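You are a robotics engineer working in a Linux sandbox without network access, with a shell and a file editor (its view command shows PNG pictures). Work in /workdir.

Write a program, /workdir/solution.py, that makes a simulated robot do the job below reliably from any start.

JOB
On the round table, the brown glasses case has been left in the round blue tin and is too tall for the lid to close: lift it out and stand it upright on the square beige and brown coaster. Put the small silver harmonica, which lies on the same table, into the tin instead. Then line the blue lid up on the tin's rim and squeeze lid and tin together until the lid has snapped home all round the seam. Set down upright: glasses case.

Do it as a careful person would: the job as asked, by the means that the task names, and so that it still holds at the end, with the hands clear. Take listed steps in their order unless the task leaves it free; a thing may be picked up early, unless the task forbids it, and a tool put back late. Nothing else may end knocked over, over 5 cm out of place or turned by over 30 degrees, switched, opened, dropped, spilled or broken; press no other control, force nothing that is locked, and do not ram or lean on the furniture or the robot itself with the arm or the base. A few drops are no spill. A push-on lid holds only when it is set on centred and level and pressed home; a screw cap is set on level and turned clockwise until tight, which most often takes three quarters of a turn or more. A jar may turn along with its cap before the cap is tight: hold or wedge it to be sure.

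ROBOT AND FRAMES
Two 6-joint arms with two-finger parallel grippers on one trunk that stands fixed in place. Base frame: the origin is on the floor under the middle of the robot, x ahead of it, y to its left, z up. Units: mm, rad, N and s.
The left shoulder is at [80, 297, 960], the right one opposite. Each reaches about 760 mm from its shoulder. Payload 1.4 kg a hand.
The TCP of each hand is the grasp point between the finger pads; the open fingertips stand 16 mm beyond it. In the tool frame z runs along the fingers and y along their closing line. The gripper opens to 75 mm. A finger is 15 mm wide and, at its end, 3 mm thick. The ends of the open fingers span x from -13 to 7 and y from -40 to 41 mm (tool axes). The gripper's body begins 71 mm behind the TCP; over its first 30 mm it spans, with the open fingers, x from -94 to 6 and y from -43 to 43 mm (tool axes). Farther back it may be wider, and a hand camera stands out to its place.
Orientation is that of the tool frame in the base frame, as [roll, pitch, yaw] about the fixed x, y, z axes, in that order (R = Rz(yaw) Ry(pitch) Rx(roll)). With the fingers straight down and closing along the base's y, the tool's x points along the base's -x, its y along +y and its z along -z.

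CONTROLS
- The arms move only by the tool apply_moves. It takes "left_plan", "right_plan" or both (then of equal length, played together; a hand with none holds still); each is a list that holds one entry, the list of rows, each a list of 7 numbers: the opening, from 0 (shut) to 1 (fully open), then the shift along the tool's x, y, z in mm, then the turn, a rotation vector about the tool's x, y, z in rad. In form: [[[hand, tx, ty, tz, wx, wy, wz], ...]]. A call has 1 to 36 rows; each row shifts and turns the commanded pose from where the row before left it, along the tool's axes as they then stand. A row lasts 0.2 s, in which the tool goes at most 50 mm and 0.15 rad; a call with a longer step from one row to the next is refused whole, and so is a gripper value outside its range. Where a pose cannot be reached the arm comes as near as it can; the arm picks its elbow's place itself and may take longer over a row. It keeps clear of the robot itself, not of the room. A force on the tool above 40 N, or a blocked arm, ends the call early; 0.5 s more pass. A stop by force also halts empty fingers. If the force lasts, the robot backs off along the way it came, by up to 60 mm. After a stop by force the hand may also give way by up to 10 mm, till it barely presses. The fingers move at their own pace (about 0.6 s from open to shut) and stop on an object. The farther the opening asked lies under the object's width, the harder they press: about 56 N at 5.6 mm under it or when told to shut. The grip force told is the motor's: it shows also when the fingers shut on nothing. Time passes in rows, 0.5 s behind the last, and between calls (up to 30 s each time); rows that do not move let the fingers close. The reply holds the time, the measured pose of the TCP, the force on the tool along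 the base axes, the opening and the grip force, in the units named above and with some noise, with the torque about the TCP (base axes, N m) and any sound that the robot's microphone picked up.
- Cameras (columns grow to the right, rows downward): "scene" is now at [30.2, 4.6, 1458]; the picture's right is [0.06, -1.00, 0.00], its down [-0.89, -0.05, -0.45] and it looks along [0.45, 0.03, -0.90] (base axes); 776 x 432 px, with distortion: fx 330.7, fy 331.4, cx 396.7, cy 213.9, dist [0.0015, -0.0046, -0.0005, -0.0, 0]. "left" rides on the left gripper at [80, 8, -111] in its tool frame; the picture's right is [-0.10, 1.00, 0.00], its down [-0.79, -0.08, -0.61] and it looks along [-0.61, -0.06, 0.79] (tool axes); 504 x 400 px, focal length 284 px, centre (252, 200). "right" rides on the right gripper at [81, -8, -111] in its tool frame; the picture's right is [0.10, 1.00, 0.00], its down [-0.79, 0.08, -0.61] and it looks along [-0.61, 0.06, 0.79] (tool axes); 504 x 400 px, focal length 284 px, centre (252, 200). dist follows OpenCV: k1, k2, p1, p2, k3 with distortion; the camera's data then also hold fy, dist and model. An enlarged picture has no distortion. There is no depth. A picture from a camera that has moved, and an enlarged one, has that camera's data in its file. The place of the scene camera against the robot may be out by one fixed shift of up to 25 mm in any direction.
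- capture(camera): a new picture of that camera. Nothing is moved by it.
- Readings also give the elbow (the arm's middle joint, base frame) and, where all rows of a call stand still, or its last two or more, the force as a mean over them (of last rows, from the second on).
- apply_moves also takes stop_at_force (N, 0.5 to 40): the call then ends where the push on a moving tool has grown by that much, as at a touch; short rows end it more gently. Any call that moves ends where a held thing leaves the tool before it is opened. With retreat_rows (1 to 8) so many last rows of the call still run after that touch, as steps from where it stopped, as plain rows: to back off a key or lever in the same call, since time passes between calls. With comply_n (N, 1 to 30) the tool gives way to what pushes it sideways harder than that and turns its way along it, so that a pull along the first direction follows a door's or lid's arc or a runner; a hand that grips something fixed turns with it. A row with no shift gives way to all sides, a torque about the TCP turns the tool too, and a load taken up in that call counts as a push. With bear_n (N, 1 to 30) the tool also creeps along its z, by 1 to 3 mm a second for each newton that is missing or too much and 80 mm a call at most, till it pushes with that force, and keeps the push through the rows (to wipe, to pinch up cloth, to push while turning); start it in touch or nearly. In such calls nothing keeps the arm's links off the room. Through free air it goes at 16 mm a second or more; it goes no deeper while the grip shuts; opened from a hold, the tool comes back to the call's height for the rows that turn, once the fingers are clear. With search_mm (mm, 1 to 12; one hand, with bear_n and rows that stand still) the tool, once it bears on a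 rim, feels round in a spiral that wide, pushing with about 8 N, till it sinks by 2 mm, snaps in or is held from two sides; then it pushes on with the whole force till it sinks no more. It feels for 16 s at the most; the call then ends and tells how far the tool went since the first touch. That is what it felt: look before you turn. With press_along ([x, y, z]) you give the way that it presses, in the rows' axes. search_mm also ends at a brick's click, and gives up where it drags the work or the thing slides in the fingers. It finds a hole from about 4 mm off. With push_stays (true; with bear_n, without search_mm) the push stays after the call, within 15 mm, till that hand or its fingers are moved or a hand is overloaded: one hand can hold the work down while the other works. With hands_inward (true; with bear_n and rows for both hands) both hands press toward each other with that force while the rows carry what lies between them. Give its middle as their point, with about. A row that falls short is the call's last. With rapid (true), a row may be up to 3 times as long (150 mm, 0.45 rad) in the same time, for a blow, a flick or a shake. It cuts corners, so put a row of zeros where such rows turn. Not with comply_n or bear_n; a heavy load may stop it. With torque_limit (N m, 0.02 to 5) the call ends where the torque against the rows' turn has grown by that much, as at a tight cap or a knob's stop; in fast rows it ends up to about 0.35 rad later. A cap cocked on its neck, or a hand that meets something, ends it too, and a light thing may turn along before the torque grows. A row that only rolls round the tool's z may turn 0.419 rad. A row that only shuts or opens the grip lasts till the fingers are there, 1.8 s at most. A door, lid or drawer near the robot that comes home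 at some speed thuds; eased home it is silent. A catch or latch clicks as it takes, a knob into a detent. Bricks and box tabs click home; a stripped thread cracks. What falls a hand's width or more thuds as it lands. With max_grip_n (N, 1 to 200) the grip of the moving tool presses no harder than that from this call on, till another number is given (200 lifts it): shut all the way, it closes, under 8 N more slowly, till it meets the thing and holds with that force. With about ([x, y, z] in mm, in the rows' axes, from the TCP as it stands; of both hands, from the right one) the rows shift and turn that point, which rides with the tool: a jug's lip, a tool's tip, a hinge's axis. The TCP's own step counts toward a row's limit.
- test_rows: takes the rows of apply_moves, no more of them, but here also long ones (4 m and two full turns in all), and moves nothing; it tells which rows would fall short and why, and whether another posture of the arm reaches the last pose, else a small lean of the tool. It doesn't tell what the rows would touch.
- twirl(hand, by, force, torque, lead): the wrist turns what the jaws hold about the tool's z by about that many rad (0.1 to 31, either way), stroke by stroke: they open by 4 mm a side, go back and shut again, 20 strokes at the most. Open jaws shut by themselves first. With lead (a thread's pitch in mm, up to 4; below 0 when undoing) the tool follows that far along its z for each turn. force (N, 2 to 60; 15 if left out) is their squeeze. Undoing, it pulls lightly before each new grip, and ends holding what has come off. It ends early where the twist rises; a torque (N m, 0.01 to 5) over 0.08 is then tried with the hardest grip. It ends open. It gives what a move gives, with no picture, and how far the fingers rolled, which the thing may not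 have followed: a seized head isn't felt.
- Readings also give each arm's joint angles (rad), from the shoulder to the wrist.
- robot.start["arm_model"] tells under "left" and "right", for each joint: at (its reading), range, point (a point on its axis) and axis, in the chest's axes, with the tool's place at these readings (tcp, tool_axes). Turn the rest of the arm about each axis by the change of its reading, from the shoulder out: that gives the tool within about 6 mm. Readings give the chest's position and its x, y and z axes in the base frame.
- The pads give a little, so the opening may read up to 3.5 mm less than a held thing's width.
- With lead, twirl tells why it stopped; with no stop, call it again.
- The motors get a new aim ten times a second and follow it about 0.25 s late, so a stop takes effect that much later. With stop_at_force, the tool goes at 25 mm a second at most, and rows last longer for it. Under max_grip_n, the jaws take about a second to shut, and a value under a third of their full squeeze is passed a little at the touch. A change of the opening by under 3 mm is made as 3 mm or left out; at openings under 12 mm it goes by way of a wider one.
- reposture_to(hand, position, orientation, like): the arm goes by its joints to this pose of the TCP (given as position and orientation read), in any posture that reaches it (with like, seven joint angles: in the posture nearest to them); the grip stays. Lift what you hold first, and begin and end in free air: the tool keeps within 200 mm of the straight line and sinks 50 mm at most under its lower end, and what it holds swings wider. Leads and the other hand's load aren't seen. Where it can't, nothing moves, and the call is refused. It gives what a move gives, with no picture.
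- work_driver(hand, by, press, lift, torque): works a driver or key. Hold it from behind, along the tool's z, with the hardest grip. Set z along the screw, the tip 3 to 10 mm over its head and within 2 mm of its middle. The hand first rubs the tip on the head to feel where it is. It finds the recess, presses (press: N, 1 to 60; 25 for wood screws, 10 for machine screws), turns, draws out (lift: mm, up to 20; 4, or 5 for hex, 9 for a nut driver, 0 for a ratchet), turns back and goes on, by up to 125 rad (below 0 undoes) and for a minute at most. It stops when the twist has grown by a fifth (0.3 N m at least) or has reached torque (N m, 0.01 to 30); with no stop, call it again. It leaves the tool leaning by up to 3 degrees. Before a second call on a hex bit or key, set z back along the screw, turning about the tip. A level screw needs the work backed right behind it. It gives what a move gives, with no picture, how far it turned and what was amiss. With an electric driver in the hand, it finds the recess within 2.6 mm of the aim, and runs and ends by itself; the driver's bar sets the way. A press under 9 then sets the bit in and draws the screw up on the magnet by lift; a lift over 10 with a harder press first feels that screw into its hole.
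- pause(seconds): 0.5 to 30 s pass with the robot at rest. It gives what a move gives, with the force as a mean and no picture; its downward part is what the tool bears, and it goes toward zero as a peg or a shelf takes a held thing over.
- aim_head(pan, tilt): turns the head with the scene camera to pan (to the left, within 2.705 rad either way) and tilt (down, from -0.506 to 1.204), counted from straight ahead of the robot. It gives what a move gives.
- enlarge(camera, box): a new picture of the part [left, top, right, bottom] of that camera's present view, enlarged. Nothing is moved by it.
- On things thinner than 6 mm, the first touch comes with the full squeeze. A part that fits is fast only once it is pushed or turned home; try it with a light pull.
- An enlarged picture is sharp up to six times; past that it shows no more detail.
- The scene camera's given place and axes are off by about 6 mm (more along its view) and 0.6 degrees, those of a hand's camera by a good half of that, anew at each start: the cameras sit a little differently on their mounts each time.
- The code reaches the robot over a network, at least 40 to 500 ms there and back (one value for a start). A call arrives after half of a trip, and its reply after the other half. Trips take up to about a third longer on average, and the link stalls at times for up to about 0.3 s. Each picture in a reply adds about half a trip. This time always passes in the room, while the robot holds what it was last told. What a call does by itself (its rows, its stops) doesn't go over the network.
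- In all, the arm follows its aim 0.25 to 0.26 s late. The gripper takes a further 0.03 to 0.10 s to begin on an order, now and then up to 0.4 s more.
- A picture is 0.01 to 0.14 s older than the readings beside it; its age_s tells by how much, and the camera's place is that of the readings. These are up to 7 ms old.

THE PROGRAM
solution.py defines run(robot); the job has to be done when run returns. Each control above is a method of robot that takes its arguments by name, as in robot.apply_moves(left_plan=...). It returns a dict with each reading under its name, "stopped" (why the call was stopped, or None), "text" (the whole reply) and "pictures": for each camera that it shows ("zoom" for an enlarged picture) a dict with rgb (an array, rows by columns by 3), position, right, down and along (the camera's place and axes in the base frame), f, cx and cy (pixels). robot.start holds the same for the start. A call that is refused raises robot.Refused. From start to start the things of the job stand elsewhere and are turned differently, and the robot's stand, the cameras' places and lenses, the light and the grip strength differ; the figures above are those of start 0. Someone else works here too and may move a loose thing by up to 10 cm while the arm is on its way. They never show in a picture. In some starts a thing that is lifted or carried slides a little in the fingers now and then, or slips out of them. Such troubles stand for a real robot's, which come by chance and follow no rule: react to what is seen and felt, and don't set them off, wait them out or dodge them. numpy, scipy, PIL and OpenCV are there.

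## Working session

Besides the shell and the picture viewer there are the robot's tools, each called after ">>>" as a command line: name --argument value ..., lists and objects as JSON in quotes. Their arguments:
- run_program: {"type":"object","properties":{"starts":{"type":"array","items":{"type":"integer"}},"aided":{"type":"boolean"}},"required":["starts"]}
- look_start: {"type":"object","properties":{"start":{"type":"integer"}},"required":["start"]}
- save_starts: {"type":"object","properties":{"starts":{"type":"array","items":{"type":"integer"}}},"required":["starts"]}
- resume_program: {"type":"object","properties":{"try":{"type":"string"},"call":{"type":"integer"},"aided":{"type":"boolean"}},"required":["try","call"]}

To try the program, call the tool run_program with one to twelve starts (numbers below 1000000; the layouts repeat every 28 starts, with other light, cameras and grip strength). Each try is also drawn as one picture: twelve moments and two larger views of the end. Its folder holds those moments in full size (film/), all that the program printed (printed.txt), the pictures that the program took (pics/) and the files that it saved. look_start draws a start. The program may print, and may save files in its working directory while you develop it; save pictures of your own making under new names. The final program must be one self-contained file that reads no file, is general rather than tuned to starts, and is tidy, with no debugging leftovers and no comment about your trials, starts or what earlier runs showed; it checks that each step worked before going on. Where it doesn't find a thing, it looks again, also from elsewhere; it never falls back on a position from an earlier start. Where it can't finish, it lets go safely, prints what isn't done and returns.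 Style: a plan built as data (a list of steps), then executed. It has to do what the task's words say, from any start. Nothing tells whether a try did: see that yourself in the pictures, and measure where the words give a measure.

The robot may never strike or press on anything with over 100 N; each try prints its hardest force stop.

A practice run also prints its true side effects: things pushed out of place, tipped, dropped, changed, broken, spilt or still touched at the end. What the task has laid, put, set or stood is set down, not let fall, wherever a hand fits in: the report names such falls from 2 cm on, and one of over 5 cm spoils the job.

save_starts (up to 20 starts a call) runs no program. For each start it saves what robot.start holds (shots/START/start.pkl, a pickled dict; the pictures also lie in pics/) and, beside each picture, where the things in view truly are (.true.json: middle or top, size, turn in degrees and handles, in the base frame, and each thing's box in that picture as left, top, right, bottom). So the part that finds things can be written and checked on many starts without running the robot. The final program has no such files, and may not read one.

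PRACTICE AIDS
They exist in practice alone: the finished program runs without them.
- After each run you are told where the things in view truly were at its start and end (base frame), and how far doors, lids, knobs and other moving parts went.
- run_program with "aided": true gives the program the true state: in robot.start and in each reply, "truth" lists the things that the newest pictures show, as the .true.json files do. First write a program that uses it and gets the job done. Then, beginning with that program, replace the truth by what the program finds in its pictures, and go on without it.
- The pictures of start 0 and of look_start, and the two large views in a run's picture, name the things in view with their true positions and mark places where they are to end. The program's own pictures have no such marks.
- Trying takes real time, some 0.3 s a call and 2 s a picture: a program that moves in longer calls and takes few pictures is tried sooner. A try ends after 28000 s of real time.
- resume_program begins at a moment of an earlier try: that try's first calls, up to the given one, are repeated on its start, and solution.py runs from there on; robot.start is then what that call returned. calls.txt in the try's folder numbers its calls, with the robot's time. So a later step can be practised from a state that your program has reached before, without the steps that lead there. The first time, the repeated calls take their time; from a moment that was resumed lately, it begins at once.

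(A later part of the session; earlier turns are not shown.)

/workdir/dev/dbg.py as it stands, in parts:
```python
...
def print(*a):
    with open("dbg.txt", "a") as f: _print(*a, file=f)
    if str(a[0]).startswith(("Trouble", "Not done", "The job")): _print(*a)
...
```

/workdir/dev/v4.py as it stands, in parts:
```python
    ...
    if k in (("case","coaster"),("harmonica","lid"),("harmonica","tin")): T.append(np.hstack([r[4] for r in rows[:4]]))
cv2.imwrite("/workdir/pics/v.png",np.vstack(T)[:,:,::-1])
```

>>> run_program --starts '[1001,1013,2028,3045,4102,5231]'

```text
start 1001: the program ran to its end; ended at 188 s after 134 calls; force stops 0; side effects: none; picture: runs/023_start1001/film.png
truly, at the start (base frame, mm): glasses case middle [480.0, 230.0, 709.0], turned 90.0 degrees; coaster middle [615.0, 120.0, 662.0], turned 90.0 degrees; harmonica middle [578.0, 7.0, 670.0], turned 102.0 degrees; biscuit tin top [480.0, 230.0, 664.0], turned 90.0 degrees; biscuit tin middle [480.0, 230.0, 702.0], turned 90.0 degrees; controller piano seventh d key middle [340.0, 519.0, 758.0], slid to -0.0 (shut 0.0, open 10.0); controller piano seventh c key middle [314.0, 517.0, 758.0], slid to -0.0 (shut 0.0, open 10.0); controller piano sixth b key middle [295.0, 514.0, 758.0], slid to -0.0 (shut 0.0, open 10.0); controller piano seventh e key middle [365.0, 521.0, 758.0], slid to -0.0 (shut 0.0, open 10.0); controller piano seventh f key middle [385.0, 521.0, 758.0], slid to -0.0 (shut 0.0, open 10.0); controller piano sixth a key middle [270.0, 512.0, 758.0], slid to -0.0 (shut 0.0, open 10.0); controller piano seventh g key middle [410.0, 524.0, 758.0], slid to -0.0 (shut 0.0, open 10.0); controller piano sixth g key middle [245.0, 509.0, 758.0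], slid to -0.0 (shut 0.0, open 10.0); controller piano seventh a key middle [435.0, 526.0, 758.0], slid to -0.0 (shut 0.0, open 10.0); controller piano seventh c sharp key middle [323.0, 552.0, 770.0], slid to -0.0 (shut 0.0, open 10.0); controller piano seventh d sharp key middle [351.0, 554.0, 770.0], slid to -0.0 (shut 0.0, open 10.0)
truly, at the end (base frame, mm): glasses case middle [615.0, 119.0, 710.0], turned 180.0 degrees; coaster middle [615.0, 120.0, 662.0], turned 90.0 degrees; biscuit tin middle [480.0, 230.0, 702.0], turned 90.0 degrees; controller piano sixth g key middle [245.0, 509.0, 758.0], slid to -0.0 (shut 0.0, open 10.0); controller piano sixth f key middle [220.0, 507.0, 758.0], slid to -0.0 (shut 0.0, open 10.0); controller piano sixth a key middle [270.0, 512.0, 758.0], slid to -0.0 (shut 0.0, open 10.0); controller piano sixth e key middle [201.0, 507.0, 758.0], slid to -0.0 (shut 0.0, open 10.0); controller piano sixth f sharp key middle [228.0, 543.0, 770.0], slid to -0.0 (shut 0.0, open 10.0); controller piano sixth g sharp key middle [255.0, 545.0, 770.0], slid to -0.0 (shut 0.0, open 10.0); controller piano sixth b key middle [295.0, 514.0, 758.0], slid to -0.0 (shut 0.0, open 10.0); controller piano sixth a sharp key middle [281.0, 548.0, 770.0], slid to -0.0 (shut 0.0, open 10.0); controller piano sixth d key middle [175.0, 505.0, 758.0], slid to -0.0 (shut 0.0, open 10.0); controller piano sixth d sharp key middle [186.0, 539.0, 770.0], slid to -0.0 (shut 0.0, open 10.0); controller piano seventh c key middle [314.0, 517.0, 758.0], slid to -0.0 (shut 0.0, open 10.0); controller piano sixth c sharp key middle [159.0, 537.0, 770.0], slid to -0.0 (shut 0.0, open 10.0); controller piano seventh c sharp key middle [323.0, 552.0, 770.0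], slid to -0.0 (shut 0.0, open 10.0)
truly, parts that move: controller piano seventh d key slides from 0 (shut) to 10 (open) mm: -0 at the start, -0 to -0 on the way, -0 at the end; controller piano seventh c key slides from 0 (shut) to 10 (open) mm: -0 at the start, -0 to -0 on the way, -0 at the end; controller piano sixth b key slides from 0 (shut) to 10 (open) mm: -0 at the start, -0 to -0 on the way, -0 at the end; controller piano seventh e key slides from 0 (shut) to 10 (open) mm: -0 at the start, -0 to -0 on the way, -0 at the end; controller piano seventh f key slides from 0 (shut) to 10 (open) mm: -0 at the start, -0 to -0 on the way, -0 at the end; controller piano sixth a key slides from 0 (shut) to 10 (open) mm: -0 at the start, -0 to -0 on the way, -0 at the end; controller piano seventh g key slides from 0 (shut) to 10 (open) mm: -0 at the start, -0 to -0 on the way, -0 at the end; controller piano sixth g key slides from 0 (shut) to 10 (open) mm: -0 at the start, -0 to -0 on the way, -0 at the end
Next: bring the harmonica within easy reach of the tin
Next: stand the glasses case on the coaster
Next: lay the harmonica in the tin
Next: line the lid up and press it home
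The job is done.

start 1013: the program ran to its end; ended at 200 s after 135 calls; force stops 0; side effects: none; picture: runs/023_start1013/film.png
truly, at the start (base frame, mm): glasses case middle [480.0, 280.0, 709.0], turned 90.0 degrees; coaster middle [615.0, 170.0, 662.0], turned 90.0 degrees; harmonica middle [677.0, 17.0, 670.0], turned 60.0 degrees; biscuit tin top [480.0, 280.0, 664.0], turned 90.0 degrees; biscuit tin middle [480.0, 280.0, 702.0], turned 90.0 degrees; controller piano sixth a key middle [270.0, 562.0, 758.0], slid to -0.0 (shut 0.0, open 10.0); controller piano sixth g key middle [245.0, 559.0, 758.0], slid to -0.0 (shut 0.0, open 10.0); controller piano sixth b key middle [295.0, 564.0, 758.0], slid to -0.0 (shut 0.0, open 10.0); controller piano sixth f key middle [220.0, 557.0, 758.0], slid to -0.0 (shut 0.0, open 10.0); controller piano seventh c key middle [314.0, 567.0, 758.0], slid to -0.0 (shut 0.0, open 10.0); controller piano sixth e key middle [201.0, 557.0, 758.0], slid to -0.0 (shut 0.0, open 10.0); controller piano seventh d key middle [340.0, 569.0, 758.0], slid to -0.0 (shut 0.0, open 10.0); controller piano sixth d key middle [175.0, 555.0, 758.0], slid to -0.0 (shut 0.0, open 10.0); controller piano seventh e key middle [365.0, 571.0, 758.0], slid to -0.0 (shut 0.0, open 10.0); controller piano sixth g sharp key middle [255.0, 595.0, 770.0], slid to -0.0 (shut 0.0, open 10.0); controller piano sixth a sharp key middle [281.0, 598.0, 770.0], slid to -0.0 (shut 0.0, open 10.0)
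truly, at the end (base frame, mm): glasses case middle [618.0, 168.0, 710.0], turned 178.0 degrees; coaster middle [615.0, 170.0, 662.0], turned 90.0 degrees; biscuit tin middle [480.0, 280.0, 702.0], turned 90.0 degrees; controller piano sixth g key middle [245.0, 559.0, 758.0], slid to -0.0 (shut 0.0, open 10.0); controller piano sixth f key middle [220.0, 557.0, 758.0], slid to -0.0 (shut 0.0, open 10.0); controller piano sixth a key middle [270.0, 562.0, 758.0], slid to -0.0 (shut 0.0, open 10.0); controller piano sixth e key middle [201.0, 557.0, 758.0], slid to -0.0 (shut 0.0, open 10.0); controller piano sixth b key middle [295.0, 564.0, 758.0], slid to -0.0 (shut 0.0, open 10.0); controller piano sixth d key middle [175.0, 555.0, 758.0], slid to -0.0 (shut 0.0, open 10.0); controller piano sixth f sharp key middle [228.0, 593.0, 770.0], slid to -0.0 (shut 0.0, open 10.0); controller piano sixth g sharp key middle [255.0, 595.0, 770.0], slid to -0.0 (shut 0.0, open 10.0); controller piano seventh c key middle [314.0, 567.0, 758.0], slid to -0.0 (shut 0.0, open 10.0); controller piano sixth d sharp key middle [186.0, 589.0, 770.0], slid to -0.0 (shut 0.0, open 10.0); controller piano sixth a sharp key middle [281.0, 598.0, 770.0], slid to -0.0 (shut 0.0, open 10.0); controller piano sixth c key middle [150.0, 552.0, 758.0], slid to -0.0 (shut 0.0, open 10.0); controller piano sixth c sharp key middle [159.0, 587.0, 770.0], slid to -0.0 (shut 0.0, open 10.0)
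truly, parts that move: controller piano sixth a key slides from 0 (shut) to 10 (open) mm: -0 at the start, -0 to -0 on the way, -0 at the end; controller piano sixth g key slides from 0 (shut) to 10 (open) mm: -0 at the start, -0 to -0 on the way, -0 at the end; controller piano sixth b key slides from 0 (shut) to 10 (open) mm: -0 at the start, -0 to -0 on the way, -0 at the end; controller piano sixth f key slides from 0 (shut) to 10 (open) mm: -0 at the start, -0 to -0 on the way, -0 at the end; controller piano seventh c key slides from 0 (shut) to 10 (open) mm: -0 at the start, -0 to -0 on the way, -0 at the end; controller piano sixth e key slides from 0 (shut) to 10 (open) mm: -0 at the start, -0 to -0 on the way, -0 at the end; controller piano seventh d key slides from 0 (shut) to 10 (open) mm: -0 at the start, -0 to -0 on the way, -0 at the end; controller piano sixth d key slides from 0 (shut) to 10 (open) mm: -0 at the start, -0 to -0 on the way, -0 at the end
Next: bring the harmonica within easy reach of the tin
Next: stand the glasses case on the coaster
Next: lay the harmonica in the tin
Next: line the lid up and press it home
The job is done.

start 2028: the program ran to its end; ended at 265 s after 153 calls; force stops 0; side effects: none; picture: runs/023_start2028/film.png
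truly, at the start (base frame, mm): glasses case middle [480.0, 230.0, 709.0], turned 90.0 degrees; coaster middle [615.0, 120.0, 662.0], turned 90.0 degrees; harmonica middle [590.0, -28.0, 670.0], turned -86.0 degrees; biscuit tin top [480.0, 230.0, 664.0], turned 90.0 degrees; biscuit tin middle [480.0, 230.0, 702.0], turned 90.0 degrees; lid middle [440.0, 20.0, 677.0], turned 90.0 degrees; controller piano sixth b key middle [295.0, 514.0, 758.0], slid to -0.0 (shut 0.0, open 10.0); controller piano sixth a key middle [270.0, 512.0, 758.0], slid to -0.0 (shut 0.0, open 10.0); controller piano seventh c key middle [314.0, 517.0, 758.0], slid to -0.0 (shut 0.0, open 10.0); controller piano sixth g key middle [245.0, 509.0, 758.0], slid to -0.0 (shut 0.0, open 10.0); controller piano seventh d key middle [340.0, 519.0, 758.0], slid to -0.0 (shut 0.0, open 10.0); controller piano sixth f key middle [220.0, 507.0, 758.0], slid to -0.0 (shut 0.0, open 10.0); controller piano seventh e key middle [365.0, 521.0, 758.0], slid to -0.0 (shut 0.0, open 10.0); controller piano sixth e key middle [201.0, 507.0, 758.0], slid to -0.0 (shut 0.0, open 10.0); controller piano seventh f key middle [385.0, 521.0, 758.0], slid to -0.0 (shut 0.0, open 10.0); controller piano sixth d key middle [175.0, 505.0, 758.0], slid to -0.0 (shut 0.0, open 10.0)
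truly, at the end (base frame, mm): glasses case middle [616.0, 120.0, 710.0], turned 179.0 degrees; coaster middle [615.0, 120.0, 662.0], turned 90.0 degrees; biscuit tin middle [480.0, 230.0, 702.0], turned 90.0 degrees; controller piano sixth g key middle [245.0, 509.0, 758.0], slid to -0.0 (shut 0.0, open 10.0); controller piano sixth f key middle [220.0, 507.0, 758.0], slid to -0.0 (shut 0.0, open 10.0); controller piano sixth a key middle [270.0, 512.0, 758.0], slid to -0.0 (shut 0.0, open 10.0); controller piano sixth e key middle [201.0, 507.0, 758.0], slid to -0.0 (shut 0.0, open 10.0); controller piano sixth f sharp key middle [228.0, 543.0, 770.0], slid to -0.0 (shut 0.0, open 10.0); controller piano sixth g sharp key middle [255.0, 545.0, 770.0], slid to -0.0 (shut 0.0, open 10.0); controller piano sixth b key middle [295.0, 514.0, 758.0], slid to -0.0 (shut 0.0, open 10.0); controller piano sixth a sharp key middle [281.0, 548.0, 770.0], slid to -0.0 (shut 0.0, open 10.0); controller piano sixth d sharp key middle [186.0, 539.0, 770.0], slid to -0.0 (shut 0.0, open 10.0); controller piano sixth d key middle [175.0, 505.0, 758.0], slid to -0.0 (shut 0.0, open 10.0); controller piano seventh c key middle [314.0, 517.0, 758.0], slid to -0.0 (shut 0.0, open 10.0); controller piano seventh c sharp key middle [323.0, 552.0, 770.0], slid to -0.0 (shut 0.0, open 10.0); controller piano seventh d key middle [340.0, 519.0, 758.0], slid to -0.0 (shut 0.0, open 10.0)
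truly, parts that move: controller piano sixth b key slides from 0 (shut) to 10 (open) mm: -0 at the start, -0 to -0 on the way, -0 at the end; controller piano sixth a key slides from 0 (shut) to 10 (open) mm: -0 at the start, -0 to -0 on the way, -0 at the end; controller piano seventh c key slides from 0 (shut) to 10 (open) mm: -0 at the start, -0 to -0 on the way, -0 at the end; controller piano sixth g key slides from 0 (shut) to 10 (open) mm: -0 at the start, -0 to -0 on the way, -0 at the end; controller piano seventh d key slides from 0 (shut) to 10 (open) mm: -0 at the start, -0 to -0 on the way, -0 at the end; controller piano sixth f key slides from 0 (shut) to 10 (open) mm: -0 at the start, -0 to -0 on the way, -0 at the end; controller piano seventh e key slides from 0 (shut) to 10 (open) mm: -0 at the start, -0 to -0 on the way, -0 at the end; controller piano sixth e key slides from 0 (shut) to 10 (open) mm: -0 at the start, -0 to -0 on the way, -0 at the end
Next: bring the harmonica within easy reach of the tin
Next: stand the glasses case on the coaster
Next: lay the harmonica in the tin
Next: line the lid up and press it home
Trouble: the lid slipped out of the fingers
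Next: line the lid up and press it home
The job is done.

start 3045: the program ran to its end; ended at 244 s after 141 calls; force stops 0; side effects: none; picture: runs/023_start3045/film.png
truly, at the start (base frame, mm): glasses case middle [480.0, 230.0, 709.0], turned 90.0 degrees; coaster middle [615.0, 120.0, 662.0], turned 90.0 degrees; harmonica middle [578.0, 7.0, 670.0], turned 102.0 degrees; biscuit tin top [480.0, 230.0, 664.0], turned 90.0 degrees; biscuit tin middle [480.0, 230.0, 702.0], turned 90.0 degrees; lid middle [440.0, 20.0, 677.0], turned 90.0 degrees; controller piano sixth a key middle [270.0, 512.0, 758.0], slid to -0.0 (shut 0.0, open 10.0); controller piano sixth b key middle [295.0, 514.0, 758.0], slid to -0.0 (shut 0.0, open 10.0); controller piano sixth g key middle [245.0, 509.0, 758.0], slid to -0.0 (shut 0.0, open 10.0); controller piano seventh c key middle [314.0, 517.0, 758.0], slid to -0.0 (shut 0.0, open 10.0); controller piano sixth f key middle [220.0, 507.0, 758.0], slid to -0.0 (shut 0.0, open 10.0); controller piano seventh d key middle [340.0, 519.0, 758.0], slid to -0.0 (shut 0.0, open 10.0); controller piano sixth e key middle [201.0, 507.0, 758.0], slid to -0.0 (shut 0.0, open 10.0); controller piano seventh e key middle [365.0, 521.0, 758.0], slid to -0.0 (shut 0.0, open 10.0); controller piano sixth a sharp key middle [281.0, 548.0, 770.0], slid to -0.0 (shut 0.0, open 10.0); controller piano sixth d key middle [175.0, 505.0, 758.0], slid to -0.0 (shut 0.0, open 10.0)
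truly, at the end (base frame, mm): glasses case middle [616.0, 120.0, 710.0], turned 179.0 degrees; coaster middle [615.0, 120.0, 662.0], turned 90.0 degrees; biscuit tin middle [480.0, 230.0, 702.0], turned 90.0 degrees; controller piano sixth g key middle [245.0, 509.0, 758.0], slid to -0.0 (shut 0.0, open 10.0); controller piano sixth f key middle [220.0, 507.0, 758.0], slid to -0.0 (shut 0.0, open 10.0); controller piano sixth a key middle [270.0, 512.0, 758.0], slid to -0.0 (shut 0.0, open 10.0); controller piano sixth e key middle [201.0, 507.0, 758.0], slid to -0.0 (shut 0.0, open 10.0); controller piano sixth f sharp key middle [228.0, 543.0, 770.0], slid to -0.0 (shut 0.0, open 10.0); controller piano sixth g sharp key middle [255.0, 545.0, 770.0], slid to -0.0 (shut 0.0, open 10.0); controller piano sixth b key middle [295.0, 514.0, 758.0], slid to -0.0 (shut 0.0, open 10.0); controller piano sixth a sharp key middle [281.0, 548.0, 770.0], slid to -0.0 (shut 0.0, open 10.0); controller piano sixth d sharp key middle [186.0, 539.0, 770.0], slid to -0.0 (shut 0.0, open 10.0); controller piano sixth d key middle [175.0, 505.0, 758.0], slid to -0.0 (shut 0.0, open 10.0); controller piano seventh c key middle [314.0, 517.0, 758.0], slid to -0.0 (shut 0.0, open 10.0); controller piano sixth c sharp key middle [159.0, 537.0, 770.0], slid to -0.0 (shut 0.0, open 10.0); controller piano seventh c sharp key middle [323.0, 552.0, 770.0], slid to -0.0 (shut 0.0, open 10.0)
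truly, parts that move: controller piano sixth a key slides from 0 (shut) to 10 (open) mm: -0 at the start, -0 to -0 on the way, -0 at the end; controller piano sixth b key slides from 0 (shut) to 10 (open) mm: -0 at the start, -0 to -0 on the way, -0 at the end; controller piano sixth g key slides from 0 (shut) to 10 (open) mm: -0 at the start, -0 to -0 on the way, -0 at the end; controller piano seventh c key slides from 0 (shut) to 10 (open) mm: -0 at the start, -0 to -0 on the way, -0 at the end; controller piano sixth f key slides from 0 (shut) to 10 (open) mm: -0 at the start, -0 to -0 on the way, -0 at the end; controller piano seventh d key slides from 0 (shut) to 10 (open) mm: -0 at the start, -0 to -0 on the way, -0 at the end; controller piano sixth e key slides from 0 (shut) to 10 (open) mm: -0 at the start, -0 to -0 on the way, -0 at the end; controller piano seventh e key slides from 0 (shut) to 10 (open) mm: -0 at the start, -0 to -0 on the way, -0 at the end
Next: bring the harmonica within easy reach of the tin
Next: stand the glasses case on the coaster
Next: lay the harmonica in the tin
Next: line the lid up and press it home
The job is done.

start 4102: the program ran to its end; ended at 202 s after 135 calls; force stops 0; side effects: none; picture: runs/023_start4102/film.png
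truly, at the start (base frame, mm): glasses case middle [380.0, 230.0, 709.0], turned 90.0 degrees; coaster middle [515.0, 120.0, 662.0], turned 90.0 degrees; harmonica middle [535.0, -25.0, 670.0], turned 69.0 degrees; biscuit tin middle [380.0, 230.0, 702.0], turned 90.0 degrees; lid middle [340.0, 20.0, 677.0], turned 90.0 degrees; controller piano seventh f key middle [285.0, 521.0, 758.0], slid to -0.0 (shut 0.0, open 10.0); controller piano seventh g key middle [310.0, 524.0, 758.0], slid to -0.0 (shut 0.0, open 10.0); controller piano seventh e key middle [265.0, 521.0, 758.0], slid to -0.0 (shut 0.0, open 10.0); controller piano seventh d key middle [240.0, 519.0, 758.0], slid to -0.0 (shut 0.0, open 10.0); controller piano seventh a key middle [335.0, 526.0, 758.0], slid to -0.0 (shut 0.0, open 10.0); controller piano seventh c key middle [214.0, 517.0, 758.0], slid to -0.0 (shut 0.0, open 10.0); controller piano seventh b key middle [360.0, 528.0, 758.0], slid to -0.0 (shut 0.0, open 10.0); controller piano sixth b key middle [195.0, 514.0, 758.0], slid to -0.0 (shut 0.0, open 10.0); stand magnifier middle [570.0, 260.0, 733.0], turned 82.0 degrees; controller piano eighth c key middle [380.0, 539.0, 758.0], slid to -0.0 (shut 0.0, open 10.0); controller piano seventh f sharp key middle [293.0, 558.0, 770.0], slid to -0.0 (shut 0.0, open 10.0)
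truly, at the end (base frame, mm): glasses case middle [516.0, 121.0, 710.0], turned 90.0 degrees; coaster middle [515.0, 120.0, 662.0], turned 90.0 degrees; biscuit tin middle [380.0, 230.0, 702.0], turned 90.0 degrees; controller piano seventh d key middle [240.0, 519.0, 758.0], slid to -0.0 (shut 0.0, open 10.0); controller piano seventh c key middle [214.0, 517.0, 758.0], slid to -0.0 (shut 0.0, open 10.0); controller piano seventh e key middle [265.0, 521.0, 758.0], slid to -0.0 (shut 0.0, open 10.0); mixer main knob middle [471.0, -383.0, 896.0], turned to 162.0 degrees (shut 0.0, open 270.0); controller piano sixth b key middle [195.0, 514.0, 758.0], slid to -0.0 (shut 0.0, open 10.0); controller piano seventh f key middle [285.0, 521.0, 758.0], slid to -0.0 (shut 0.0, open 10.0); controller piano seventh c sharp key middle [223.0, 551.0, 770.0], slid to -0.0 (shut 0.0, open 10.0); controller piano seventh d sharp key middle [251.0, 554.0, 770.0], slid to -0.0 (shut 0.0, open 10.0); controller piano sixth a key middle [170.0, 512.0, 758.0], slid to -0.0 (shut 0.0, open 10.0); controller piano seventh g key middle [310.0, 524.0, 758.0], slid to -0.0 (shut 0.0, open 10.0); controller piano sixth a sharp key middle [181.0, 548.0, 770.0], slid to -0.0 (shut 0.0, open 10.0); controller piano seventh f sharp key middle [293.0, 558.0, 770.0], slid to -0.0 (shut 0.0, open 10.0); mixer keys level knob middle [448.0, -423.0, 896.0], turned to 162.0 degrees (shut 0.0, open 270.0)
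truly, parts that move: controller piano seventh f key slides from 0 (shut) to 10 (open) mm: -0 at the start, -0 to -0 on the way, -0 at the end; controller piano seventh g key slides from 0 (shut) to 10 (open) mm: -0 at the start, -0 to -0 on the way, -0 at the end; controller piano seventh e key slides from 0 (shut) to 10 (open) mm: -0 at the start, -0 to -0 on the way, -0 at the end; controller piano seventh d key slides from 0 (shut) to 10 (open) mm: -0 at the start, -0 to -0 on the way, -0 at the end; controller piano seventh a key slides from 0 (shut) to 10 (open) mm: -0 at the start, -0 to -0 on the way, -0 at the end; controller piano seventh c key slides from 0 (shut) to 10 (open) mm: -0 at the start, -0 to -0 on the way, -0 at the end; controller piano seventh b key slides from 0 (shut) to 10 (open) mm: -0 at the start, -0 to -0 on the way, -0 at the end; controller piano sixth b key slides from 0 (shut) to 10 (open) mm: -0 at the start, -0 to -0 on the way, -0 at the end
Next: bring the harmonica within easy reach of the tin
Next: stand the glasses case on the coaster
Next: lay the harmonica in the tin
Next: line the lid up and press it home
The job is done.

start 5231: the program ran to its end; ended at 193 s after 134 calls; force stops 0; side effects: none; picture: runs/023_start5231/film.png
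truly, at the start (base frame, mm): glasses case middle [430.0, 280.0, 709.0], turned 90.0 degrees; coaster middle [565.0, 170.0, 662.0], turned 90.0 degrees; harmonica middle [566.0, 77.0, 670.0], turned -158.0 degrees; biscuit tin top [430.0, 280.0, 664.0], turned 90.0 degrees; biscuit tin middle [430.0, 280.0, 702.0], turned 90.0 degrees; lid middle [390.0, 70.0, 677.0], turned 90.0 degrees; controller piano seventh d key middle [290.0, 569.0, 758.0], slid to -0.0 (shut 0.0, open 10.0); controller piano seventh e key middle [316.0, 571.0, 758.0], slid to -0.0 (shut 0.0, open 10.0); controller piano seventh f key middle [335.0, 571.0, 758.0], slid to -0.0 (shut 0.0, open 10.0); controller piano seventh c key middle [264.0, 566.0, 758.0], slid to -0.0 (shut 0.0, open 10.0); controller piano sixth b key middle [246.0, 564.0, 758.0], slid to -0.0 (shut 0.0, open 10.0); controller piano seventh g key middle [360.0, 574.0, 758.0], slid to -0.0 (shut 0.0, open 10.0); controller piano sixth a key middle [220.0, 561.0, 758.0], slid to -0.0 (shut 0.0, open 10.0); controller piano seventh a key middle [385.0, 576.0, 758.0], slid to -0.0 (shut 0.0, open 10.0); controller piano sixth g key middle [195.0, 559.0, 758.0], slid to -0.0 (shut 0.0, open 10.0); controller piano seventh b key middle [410.0, 578.0, 758.0], slid to -0.0 (shut 0.0, open 10.0)
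truly, at the end (base frame, mm): glasses case middle [564.0, 171.0, 710.0], turned 180.0 degrees; coaster middle [565.0, 170.0, 662.0], turned 90.0 degrees; biscuit tin middle [430.0, 280.0, 702.0], turned 90.0 degrees; mixer power switch middle [504.0, -296.0, 888.0], turned to 46.0 degrees (shut 0.0, open 46.0); controller piano sixth b key middle [246.0, 564.0, 758.0], slid to -0.0 (shut 0.0, open 10.0); controller piano sixth a key middle [220.0, 561.0, 758.0], slid to -0.0 (shut 0.0, open 10.0); controller piano seventh c key middle [264.0, 566.0, 758.0], slid to -0.0 (shut 0.0, open 10.0); controller piano sixth g key middle [195.0, 559.0, 758.0], slid to -0.0 (shut 0.0, open 10.0); controller piano seventh d key middle [290.0, 569.0, 758.0], slid to -0.0 (shut 0.0, open 10.0); controller piano sixth f key middle [170.0, 557.0, 758.0], slid to -0.0 (shut 0.0, open 10.0); controller piano sixth a sharp key middle [231.0, 598.0, 770.0], slid to -0.0 (shut 0.0, open 10.0); controller piano sixth g sharp key middle [205.0, 595.0, 770.0], slid to -0.0 (shut 0.0, open 10.0); controller piano seventh c sharp key middle [273.0, 601.0, 770.0], slid to -0.0 (shut 0.0, open 10.0); mixer gain knob middle [475.0, -413.0, 896.0], turned to 108.0 degrees (shut 0.0, open 270.0); controller piano seventh e key middle [316.0, 571.0, 758.0], slid to -0.0 (shut 0.0, open 10.0); controller piano sixth e key middle [151.0, 557.0, 758.0], slid to -0.0 (shut 0.0, open 10.0)
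truly, parts that move: controller piano seventh d key slides from 0 (shut) to 10 (open) mm: -0 at the start, -0 to -0 on the way, -0 at the end; controller piano seventh e key slides from 0 (shut) to 10 (open) mm: -0 at the start, -0 to -0 on the way, -0 at the end; controller piano seventh f key slides from 0 (shut) to 10 (open) mm: -0 at the start, -0 to -0 on the way, -0 at the end; controller piano seventh c key slides from 0 (shut) to 10 (open) mm: -0 at the start, -0 to -0 on the way, -0 at the end; controller piano sixth b key slides from 0 (shut) to 10 (open) mm: -0 at the start, -0 to -0 on the way, -0 at the end; controller piano seventh g key slides from 0 (shut) to 10 (open) mm: -0 at the start, -0 to -0 on the way, -0 at the end; controller piano sixth a key slides from 0 (shut) to 10 (open) mm: -0 at the start, -0 to -0 on the way, -0 at the end; controller piano seventh a key slides from 0 (shut) to 10 (open) mm: -0 at the start, -0 to -0 on the way, -0 at the end
Next: stand the glasses case on the coaster
Next: bring the harmonica within easy reach of the tin
Next: lay the harmonica in the tin
Next: line the lid up and press it home
The job is done.
```

```bash
cd /workdir; ls runs/023_start1001 runs/023_start1001/film; ls runs/023_start1001/pics | tail -12; tail -12 runs/023_start1001/calls.txt | cut -c1-260; cmp solution.py runs/023_start1001/solution.py && echo same
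```

```text
runs/023_start1001:
calls.txt
film
film.png
pics
printed.txt
solution.py

runs/023_start1001/film:
00_0s.png
01_12s.png
02_36s.png
03_49s.png
04_67s.png
05_80s.png
06_98s.png
07_109s.png
08_129s.png
09_147s.png
10_174s.png
11_188s.png
149_zoom.json
149_zoom.png
156_zoom.json
156_zoom.png
157_zoom.json
157_zoom.png
158_zoom.json
158_zoom.png
159_zoom.json
159_zoom.png
160_zoom.json
160_zoom.png
123 174.0 s capture
124 174.1 s enlarge
125 176.3 s apply_moves
126 180.1 s apply_moves
127 182.4 s apply_moves
128 183.8 s apply_moves
129 187.6 s apply_moves
130 187.6 s enlarge
131 187.7 s enlarge
132 187.8 s enlarge
133 187.9 s enlarge
134 188.1 s enlarge
same
```

View /workdir/runs/023_start2028/film.png

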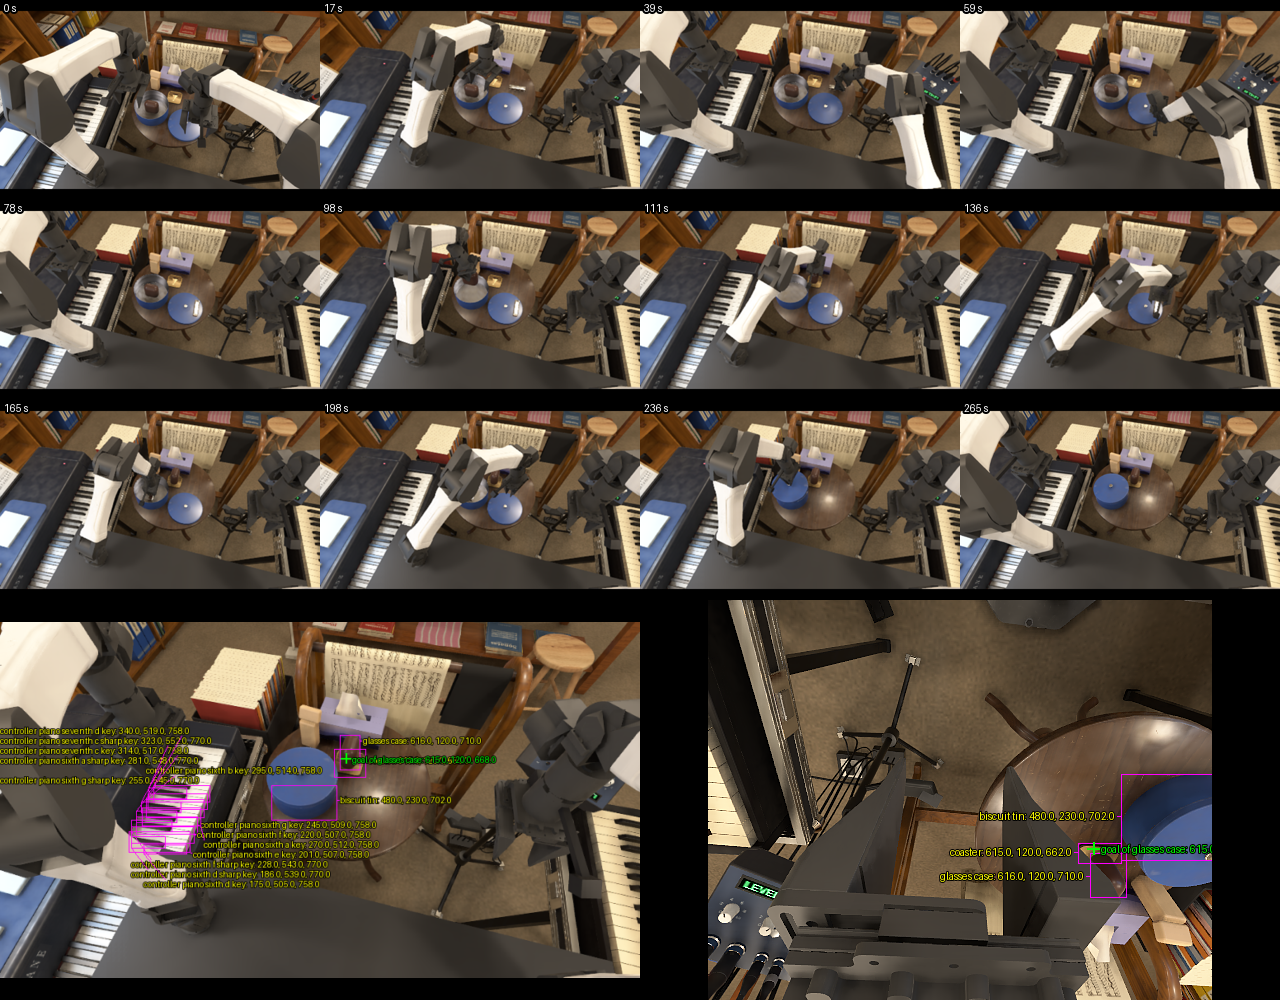

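```bash
cd /workdir/dev && cat > fin.py <<'E'
import sys,glob,re,cv2,numpy as np
cols=[]
for d in sorted(glob.glob(f"/workdir/runs/{sys.argv[1]}_start*")):
    ps=sorted((int(re.findall(r"(\d+)_zoom",p)[0]),p) for p in glob.glob(d+"/pics/*_zoom.png"))
    groups=[]
    for n,p in ps:
        if groups and n==groups[-1][-1][0]+1: groups[-1].append((n,p))
        else: groups.append([(n,p)])
    groups=[g for g in groups if len(g)>=5]
    ims=[]
    for p in (groups[-2][0][1],groups[-1][0][1],groups[-1][2][1]):
        im=cv2.imread(p); s=330/max(im.shape[:2]); im=cv2.resize(im,None,fx=s,fy=s,interpolation=cv2.INTER_AREA)
        c=np.zeros((330,330,3),np.uint8); c[:im.shape[0],:im.shape[1]]=im; ims.append(c)
    cv2.putText(ims[0],d.split("start")[-1],(4,18),0,0.6,(0,255,255),2)
    cols.append(np.vstack(ims))
cv2.imwrite("/workdir/pics/v.png",np.hstack(cols))
E
python3 fin.py 023
```

```text
(no output)
```

View /workdir/pics/v.png

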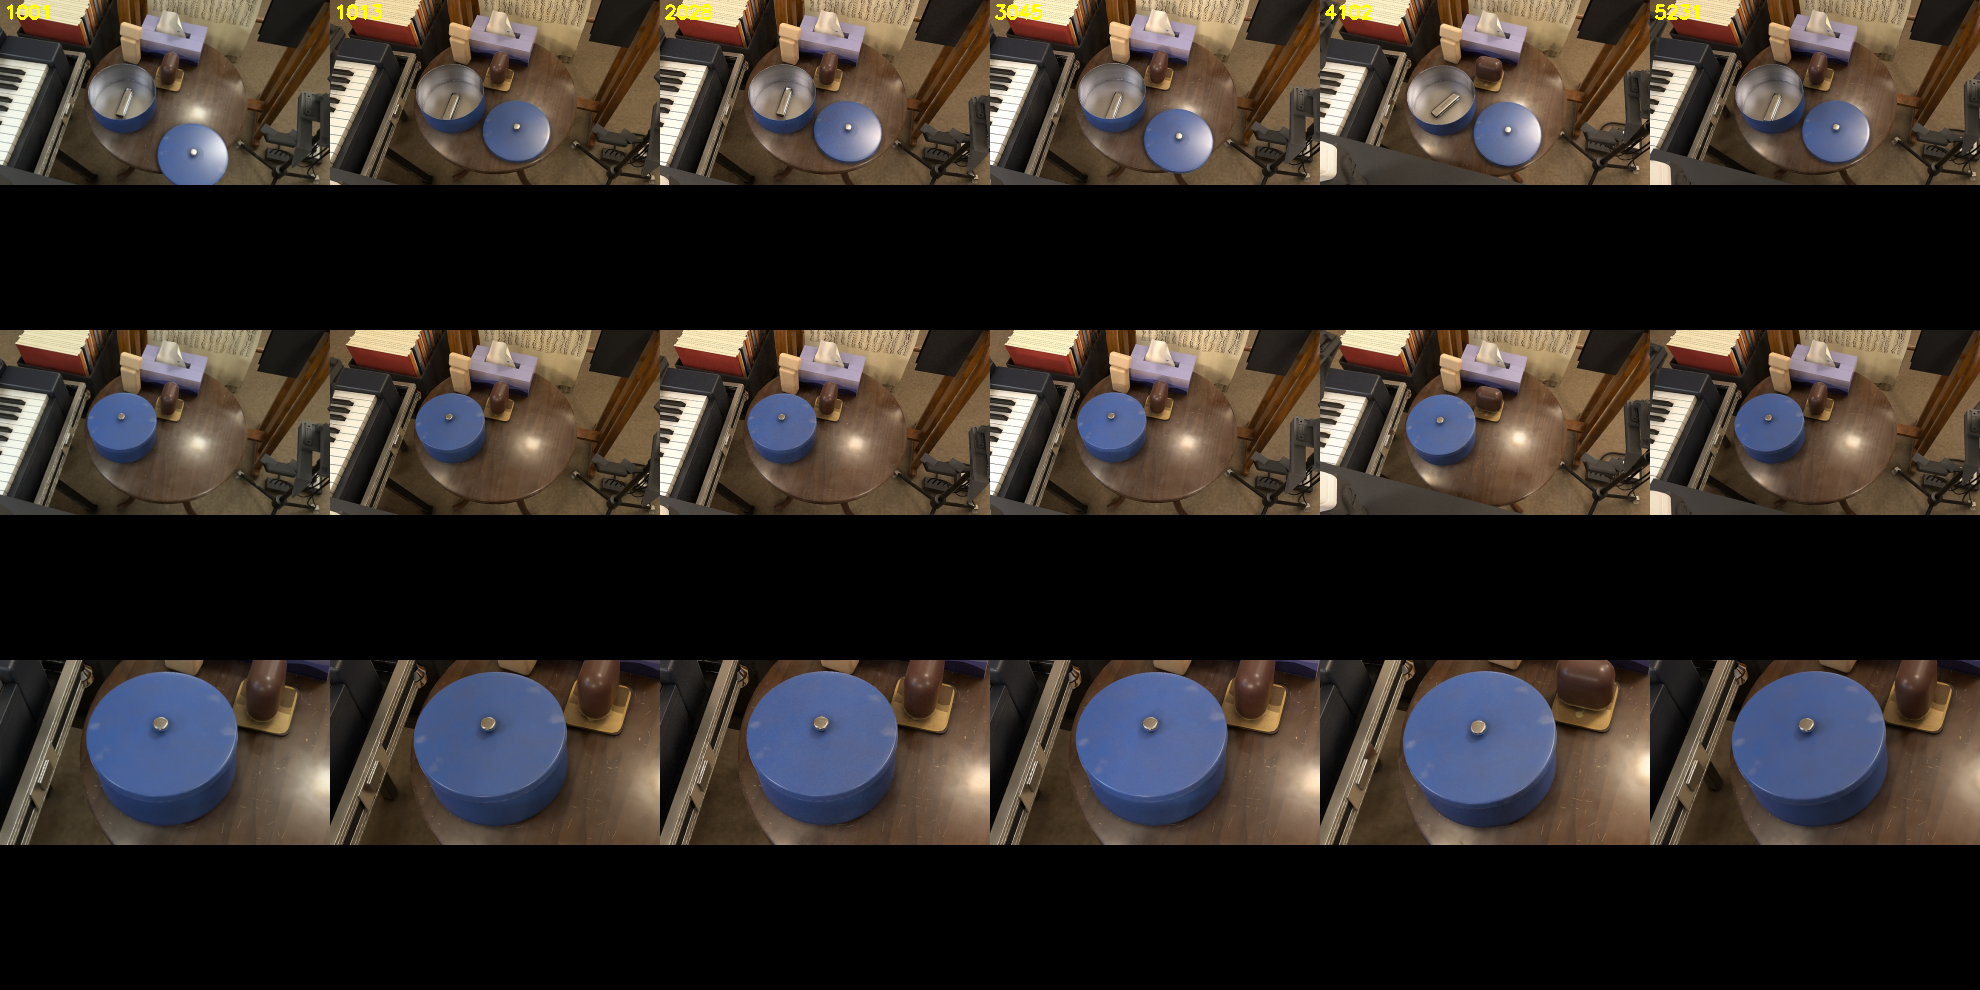

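```bash
cd /workdir/dev && cat > seq.py <<'E'
import sys,glob,re,cv2,numpy as np
rows=[]
for d in sys.argv[1:]:
    d="/workdir/runs/"+d
    ps=sorted((int(re.findall(r"(\d+)_zoom",p)[0]),p) for p in glob.glob(d+"/pics/*_zoom.png"))
    groups=[]
    for n,p in ps:
        if groups and n==groups[-1][-1][0]+1: groups[-1].append((n,p))
        else: groups.append([(n,p)])
    groups=[g for g in groups if len(g)>=5]
    ims=[]
    for k,g in enumerate(groups[:5]):
        n,p=g[3] if k==0 else g[0]
        im=cv2.resize(cv2.imread(p),(400,224),interpolation=cv2.INTER_AREA); cv2.putText(im,f"{d[-5:]} #{n}",(4,18),0,0.6,(0,255,255),2); ims.append(im)
    rows.append(np.hstack(ims+[0*ims[0]]*(5-len(ims))))
cv2.imwrite("/workdir/pics/v.png",np.vstack(rows))
E
python3 seq.py 023_start1001 023_start3045; ls ../runs/023_start1001/pics/*.png | xargs -n1 basename | tr '\n' ' '; ls -d ../runs/*_start21 ../runs/*_start49 2>/dev/null
```

```text
000_left.png 000_right.png 000_scene.png 005_zoom.png 006_zoom.png 007_zoom.png 008_zoom.png 009_zoom.png 010_zoom.png 011_zoom.png 012_zoom.png 013_zoom.png 016_zoom.png 017_left.png 021_zoom.png 022_right.png 026_left.png 028_left.png 031_left.png 036_left.png 038_left.png 048_zoom.png 049_zoom.png 050_zoom.png 051_zoom.png 052_zoom.png 053_zoom.png 054_zoom.png 057_left.png 059_left.png 063_left.png 066_left.png 068_left.png 071_left.png 081_zoom.png 082_zoom.png 083_zoom.png 084_zoom.png 085_zoom.png 087_zoom.png 090_left.png 092_left.png 094_left.png 100_left.png 102_left.png 104_left.png 112_zoom.png 113_zoom.png 114_zoom.png 115_zoom.png 116_zoom.png 117_zoom.png 119_left.png 122_left.png 125_left.png 130_left.png 131_zoom.png 134_left.png 135_zoom.png 138_left.png 139_zoom.png 141_left.png 142_zoom.png 144_left.png 145_zoom.png 148_left.png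 149_zoom.png 156_zoom.png 157_zoom.png 158_zoom.png 159_zoom.png 160_zoom.png ../runs/005_start21
```

View /workdir/pics/v.png

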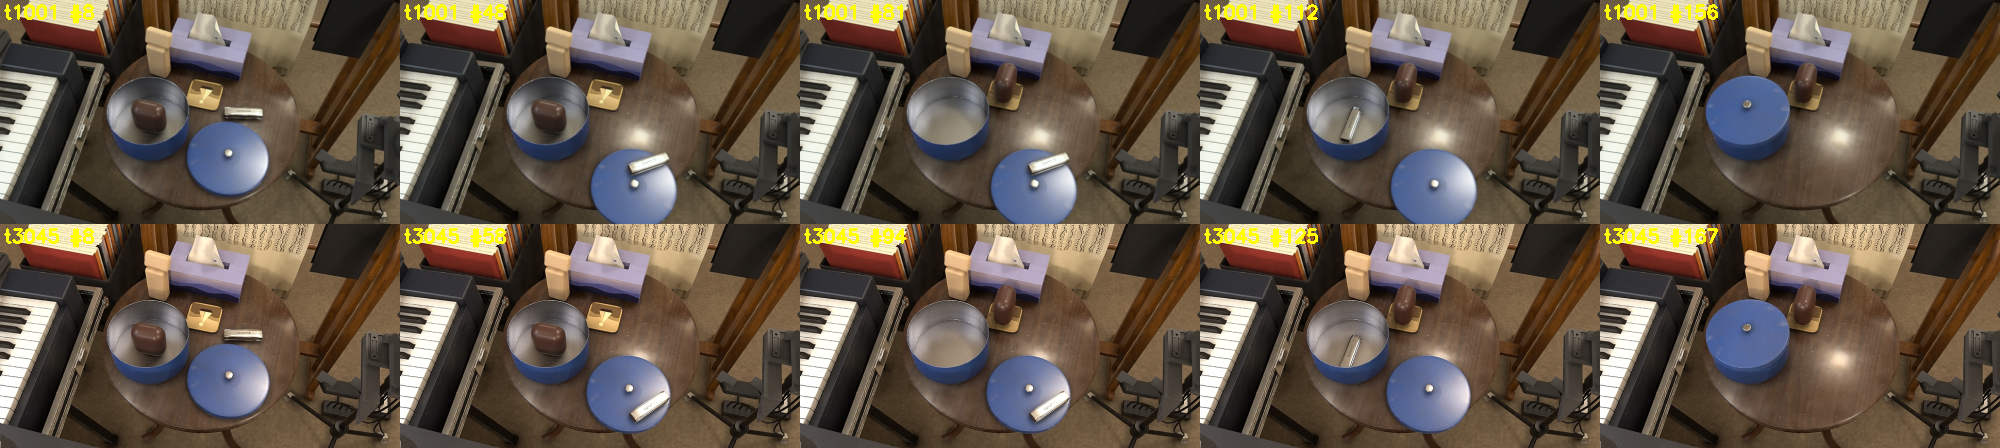

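```bash
cd /workdir/dev && ls ../runs/023_start3045/pics/0[2-5]*.png | xargs -n1 basename | tr '\n' ' '; echo; sed -n 20,46p ../runs/023_start1001/calls.txt | tr '\n' ';'; python3 - <<'E'
import cv2,numpy as np,glob,json
rows=[]
for d in ("023_start1001","023_start3045"):
    ps=[p for p in sorted(glob.glob(f"/workdir/runs/{d}/pics/0[2-5]*.png")) if "zoom" not in p and 24<int(p.split("/")[-1][:3])<(47 if "1001" in d else 57)][:8]
    ims=[]
    for p in ps:
        im=cv2.imread(p); cv2.putText(im,d[-4:]+" "+p.split("/")[-1],(4,18),0,0.6,(0,255,255),2); ims.append(im)
        j=json.load(open(p[:-4]+".json")); print(p[-30:],np.round(j["position"]),np.round(j["along"],2))
    ims+=[0*ims[0]]*(8-len(ims)); rows+=[np.hstack(ims[:4]),np.hstack(ims[4:])]
cv2.imwrite("/workdir/pics/v.png",np.vstack(rows))
E
```

```text
022_zoom.png 023_right.png 028_left.png 030_left.png 033_left.png 035_left.png 040_left.png 043_left.png 045_left.png 049_left.png 058_zoom.png 059_zoom.png 
20 22.7 s apply_moves;21 30.6 s apply_moves;22 30.7 s capture;23 33.4 s apply_moves;24 33.5 s capture;25 35.7 s apply_moves;26 35.8 s capture;27 37.4 s apply_moves;28 39.6 s apply_moves;29 42.5 s apply_moves;30 42.6 s capture;31 45.0 s apply_moves;32 45.1 s capture;33 47.5 s apply_moves;34 49.3 s apply_moves;35 51.1 s apply_moves;36 52.8 s apply_moves;37 55.1 s apply_moves;38 60.3 s apply_moves;39 60.4 s enlarge;40 60.5 s enlarge;41 60.6 s enlarge;42 60.8 s enlarge;43 60.9 s enlarge;44 61.0 s enlarge;45 61.1 s enlarge;46 67.2 s apply_moves;23_start1001/pics/026_left.png [496.  85. 801.] [ 0.63 -0.75 -0.19]
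23_start1001/pics/028_left.png [495.  79. 747.] [ 0.62 -0.76 -0.21]
23_start1001/pics/031_left.png [496.  76. 715.] [ 0.62 -0.76 -0.21]
23_start1001/pics/036_left.png [330.  42. 795.] [ 0.71 -0.68 -0.19]
23_start1001/pics/038_left.png [329.  42. 748.] [ 0.72 -0.67 -0.19]
23_start3045/pics/028_left.png [499.  87. 802.] [ 0.63 -0.75 -0.18]
23_start3045/pics/030_left.png [493.  78. 744.] [ 0.62 -0.76 -0.2 ]
23_start3045/pics/033_left.png [496.  79. 713.] [ 0.61 -0.77 -0.2 ]
23_start3045/pics/035_left.png [498.  80. 713.] [ 0.62 -0.76 -0.19]
23_start3045/pics/040_left.png [330.  46. 796.] [ 0.7  -0.69 -0.19]
23_start3045/pics/043_left.png [308.  44. 760.] [ 0.71 -0.69 -0.14]
23_start3045/pics/045_left.png [287.  38. 777.] [ 0.71 -0.68 -0.16]
23_start3045/pics/049_left.png [289.  38. 748.] [ 0.71 -0.68 -0.18]
```

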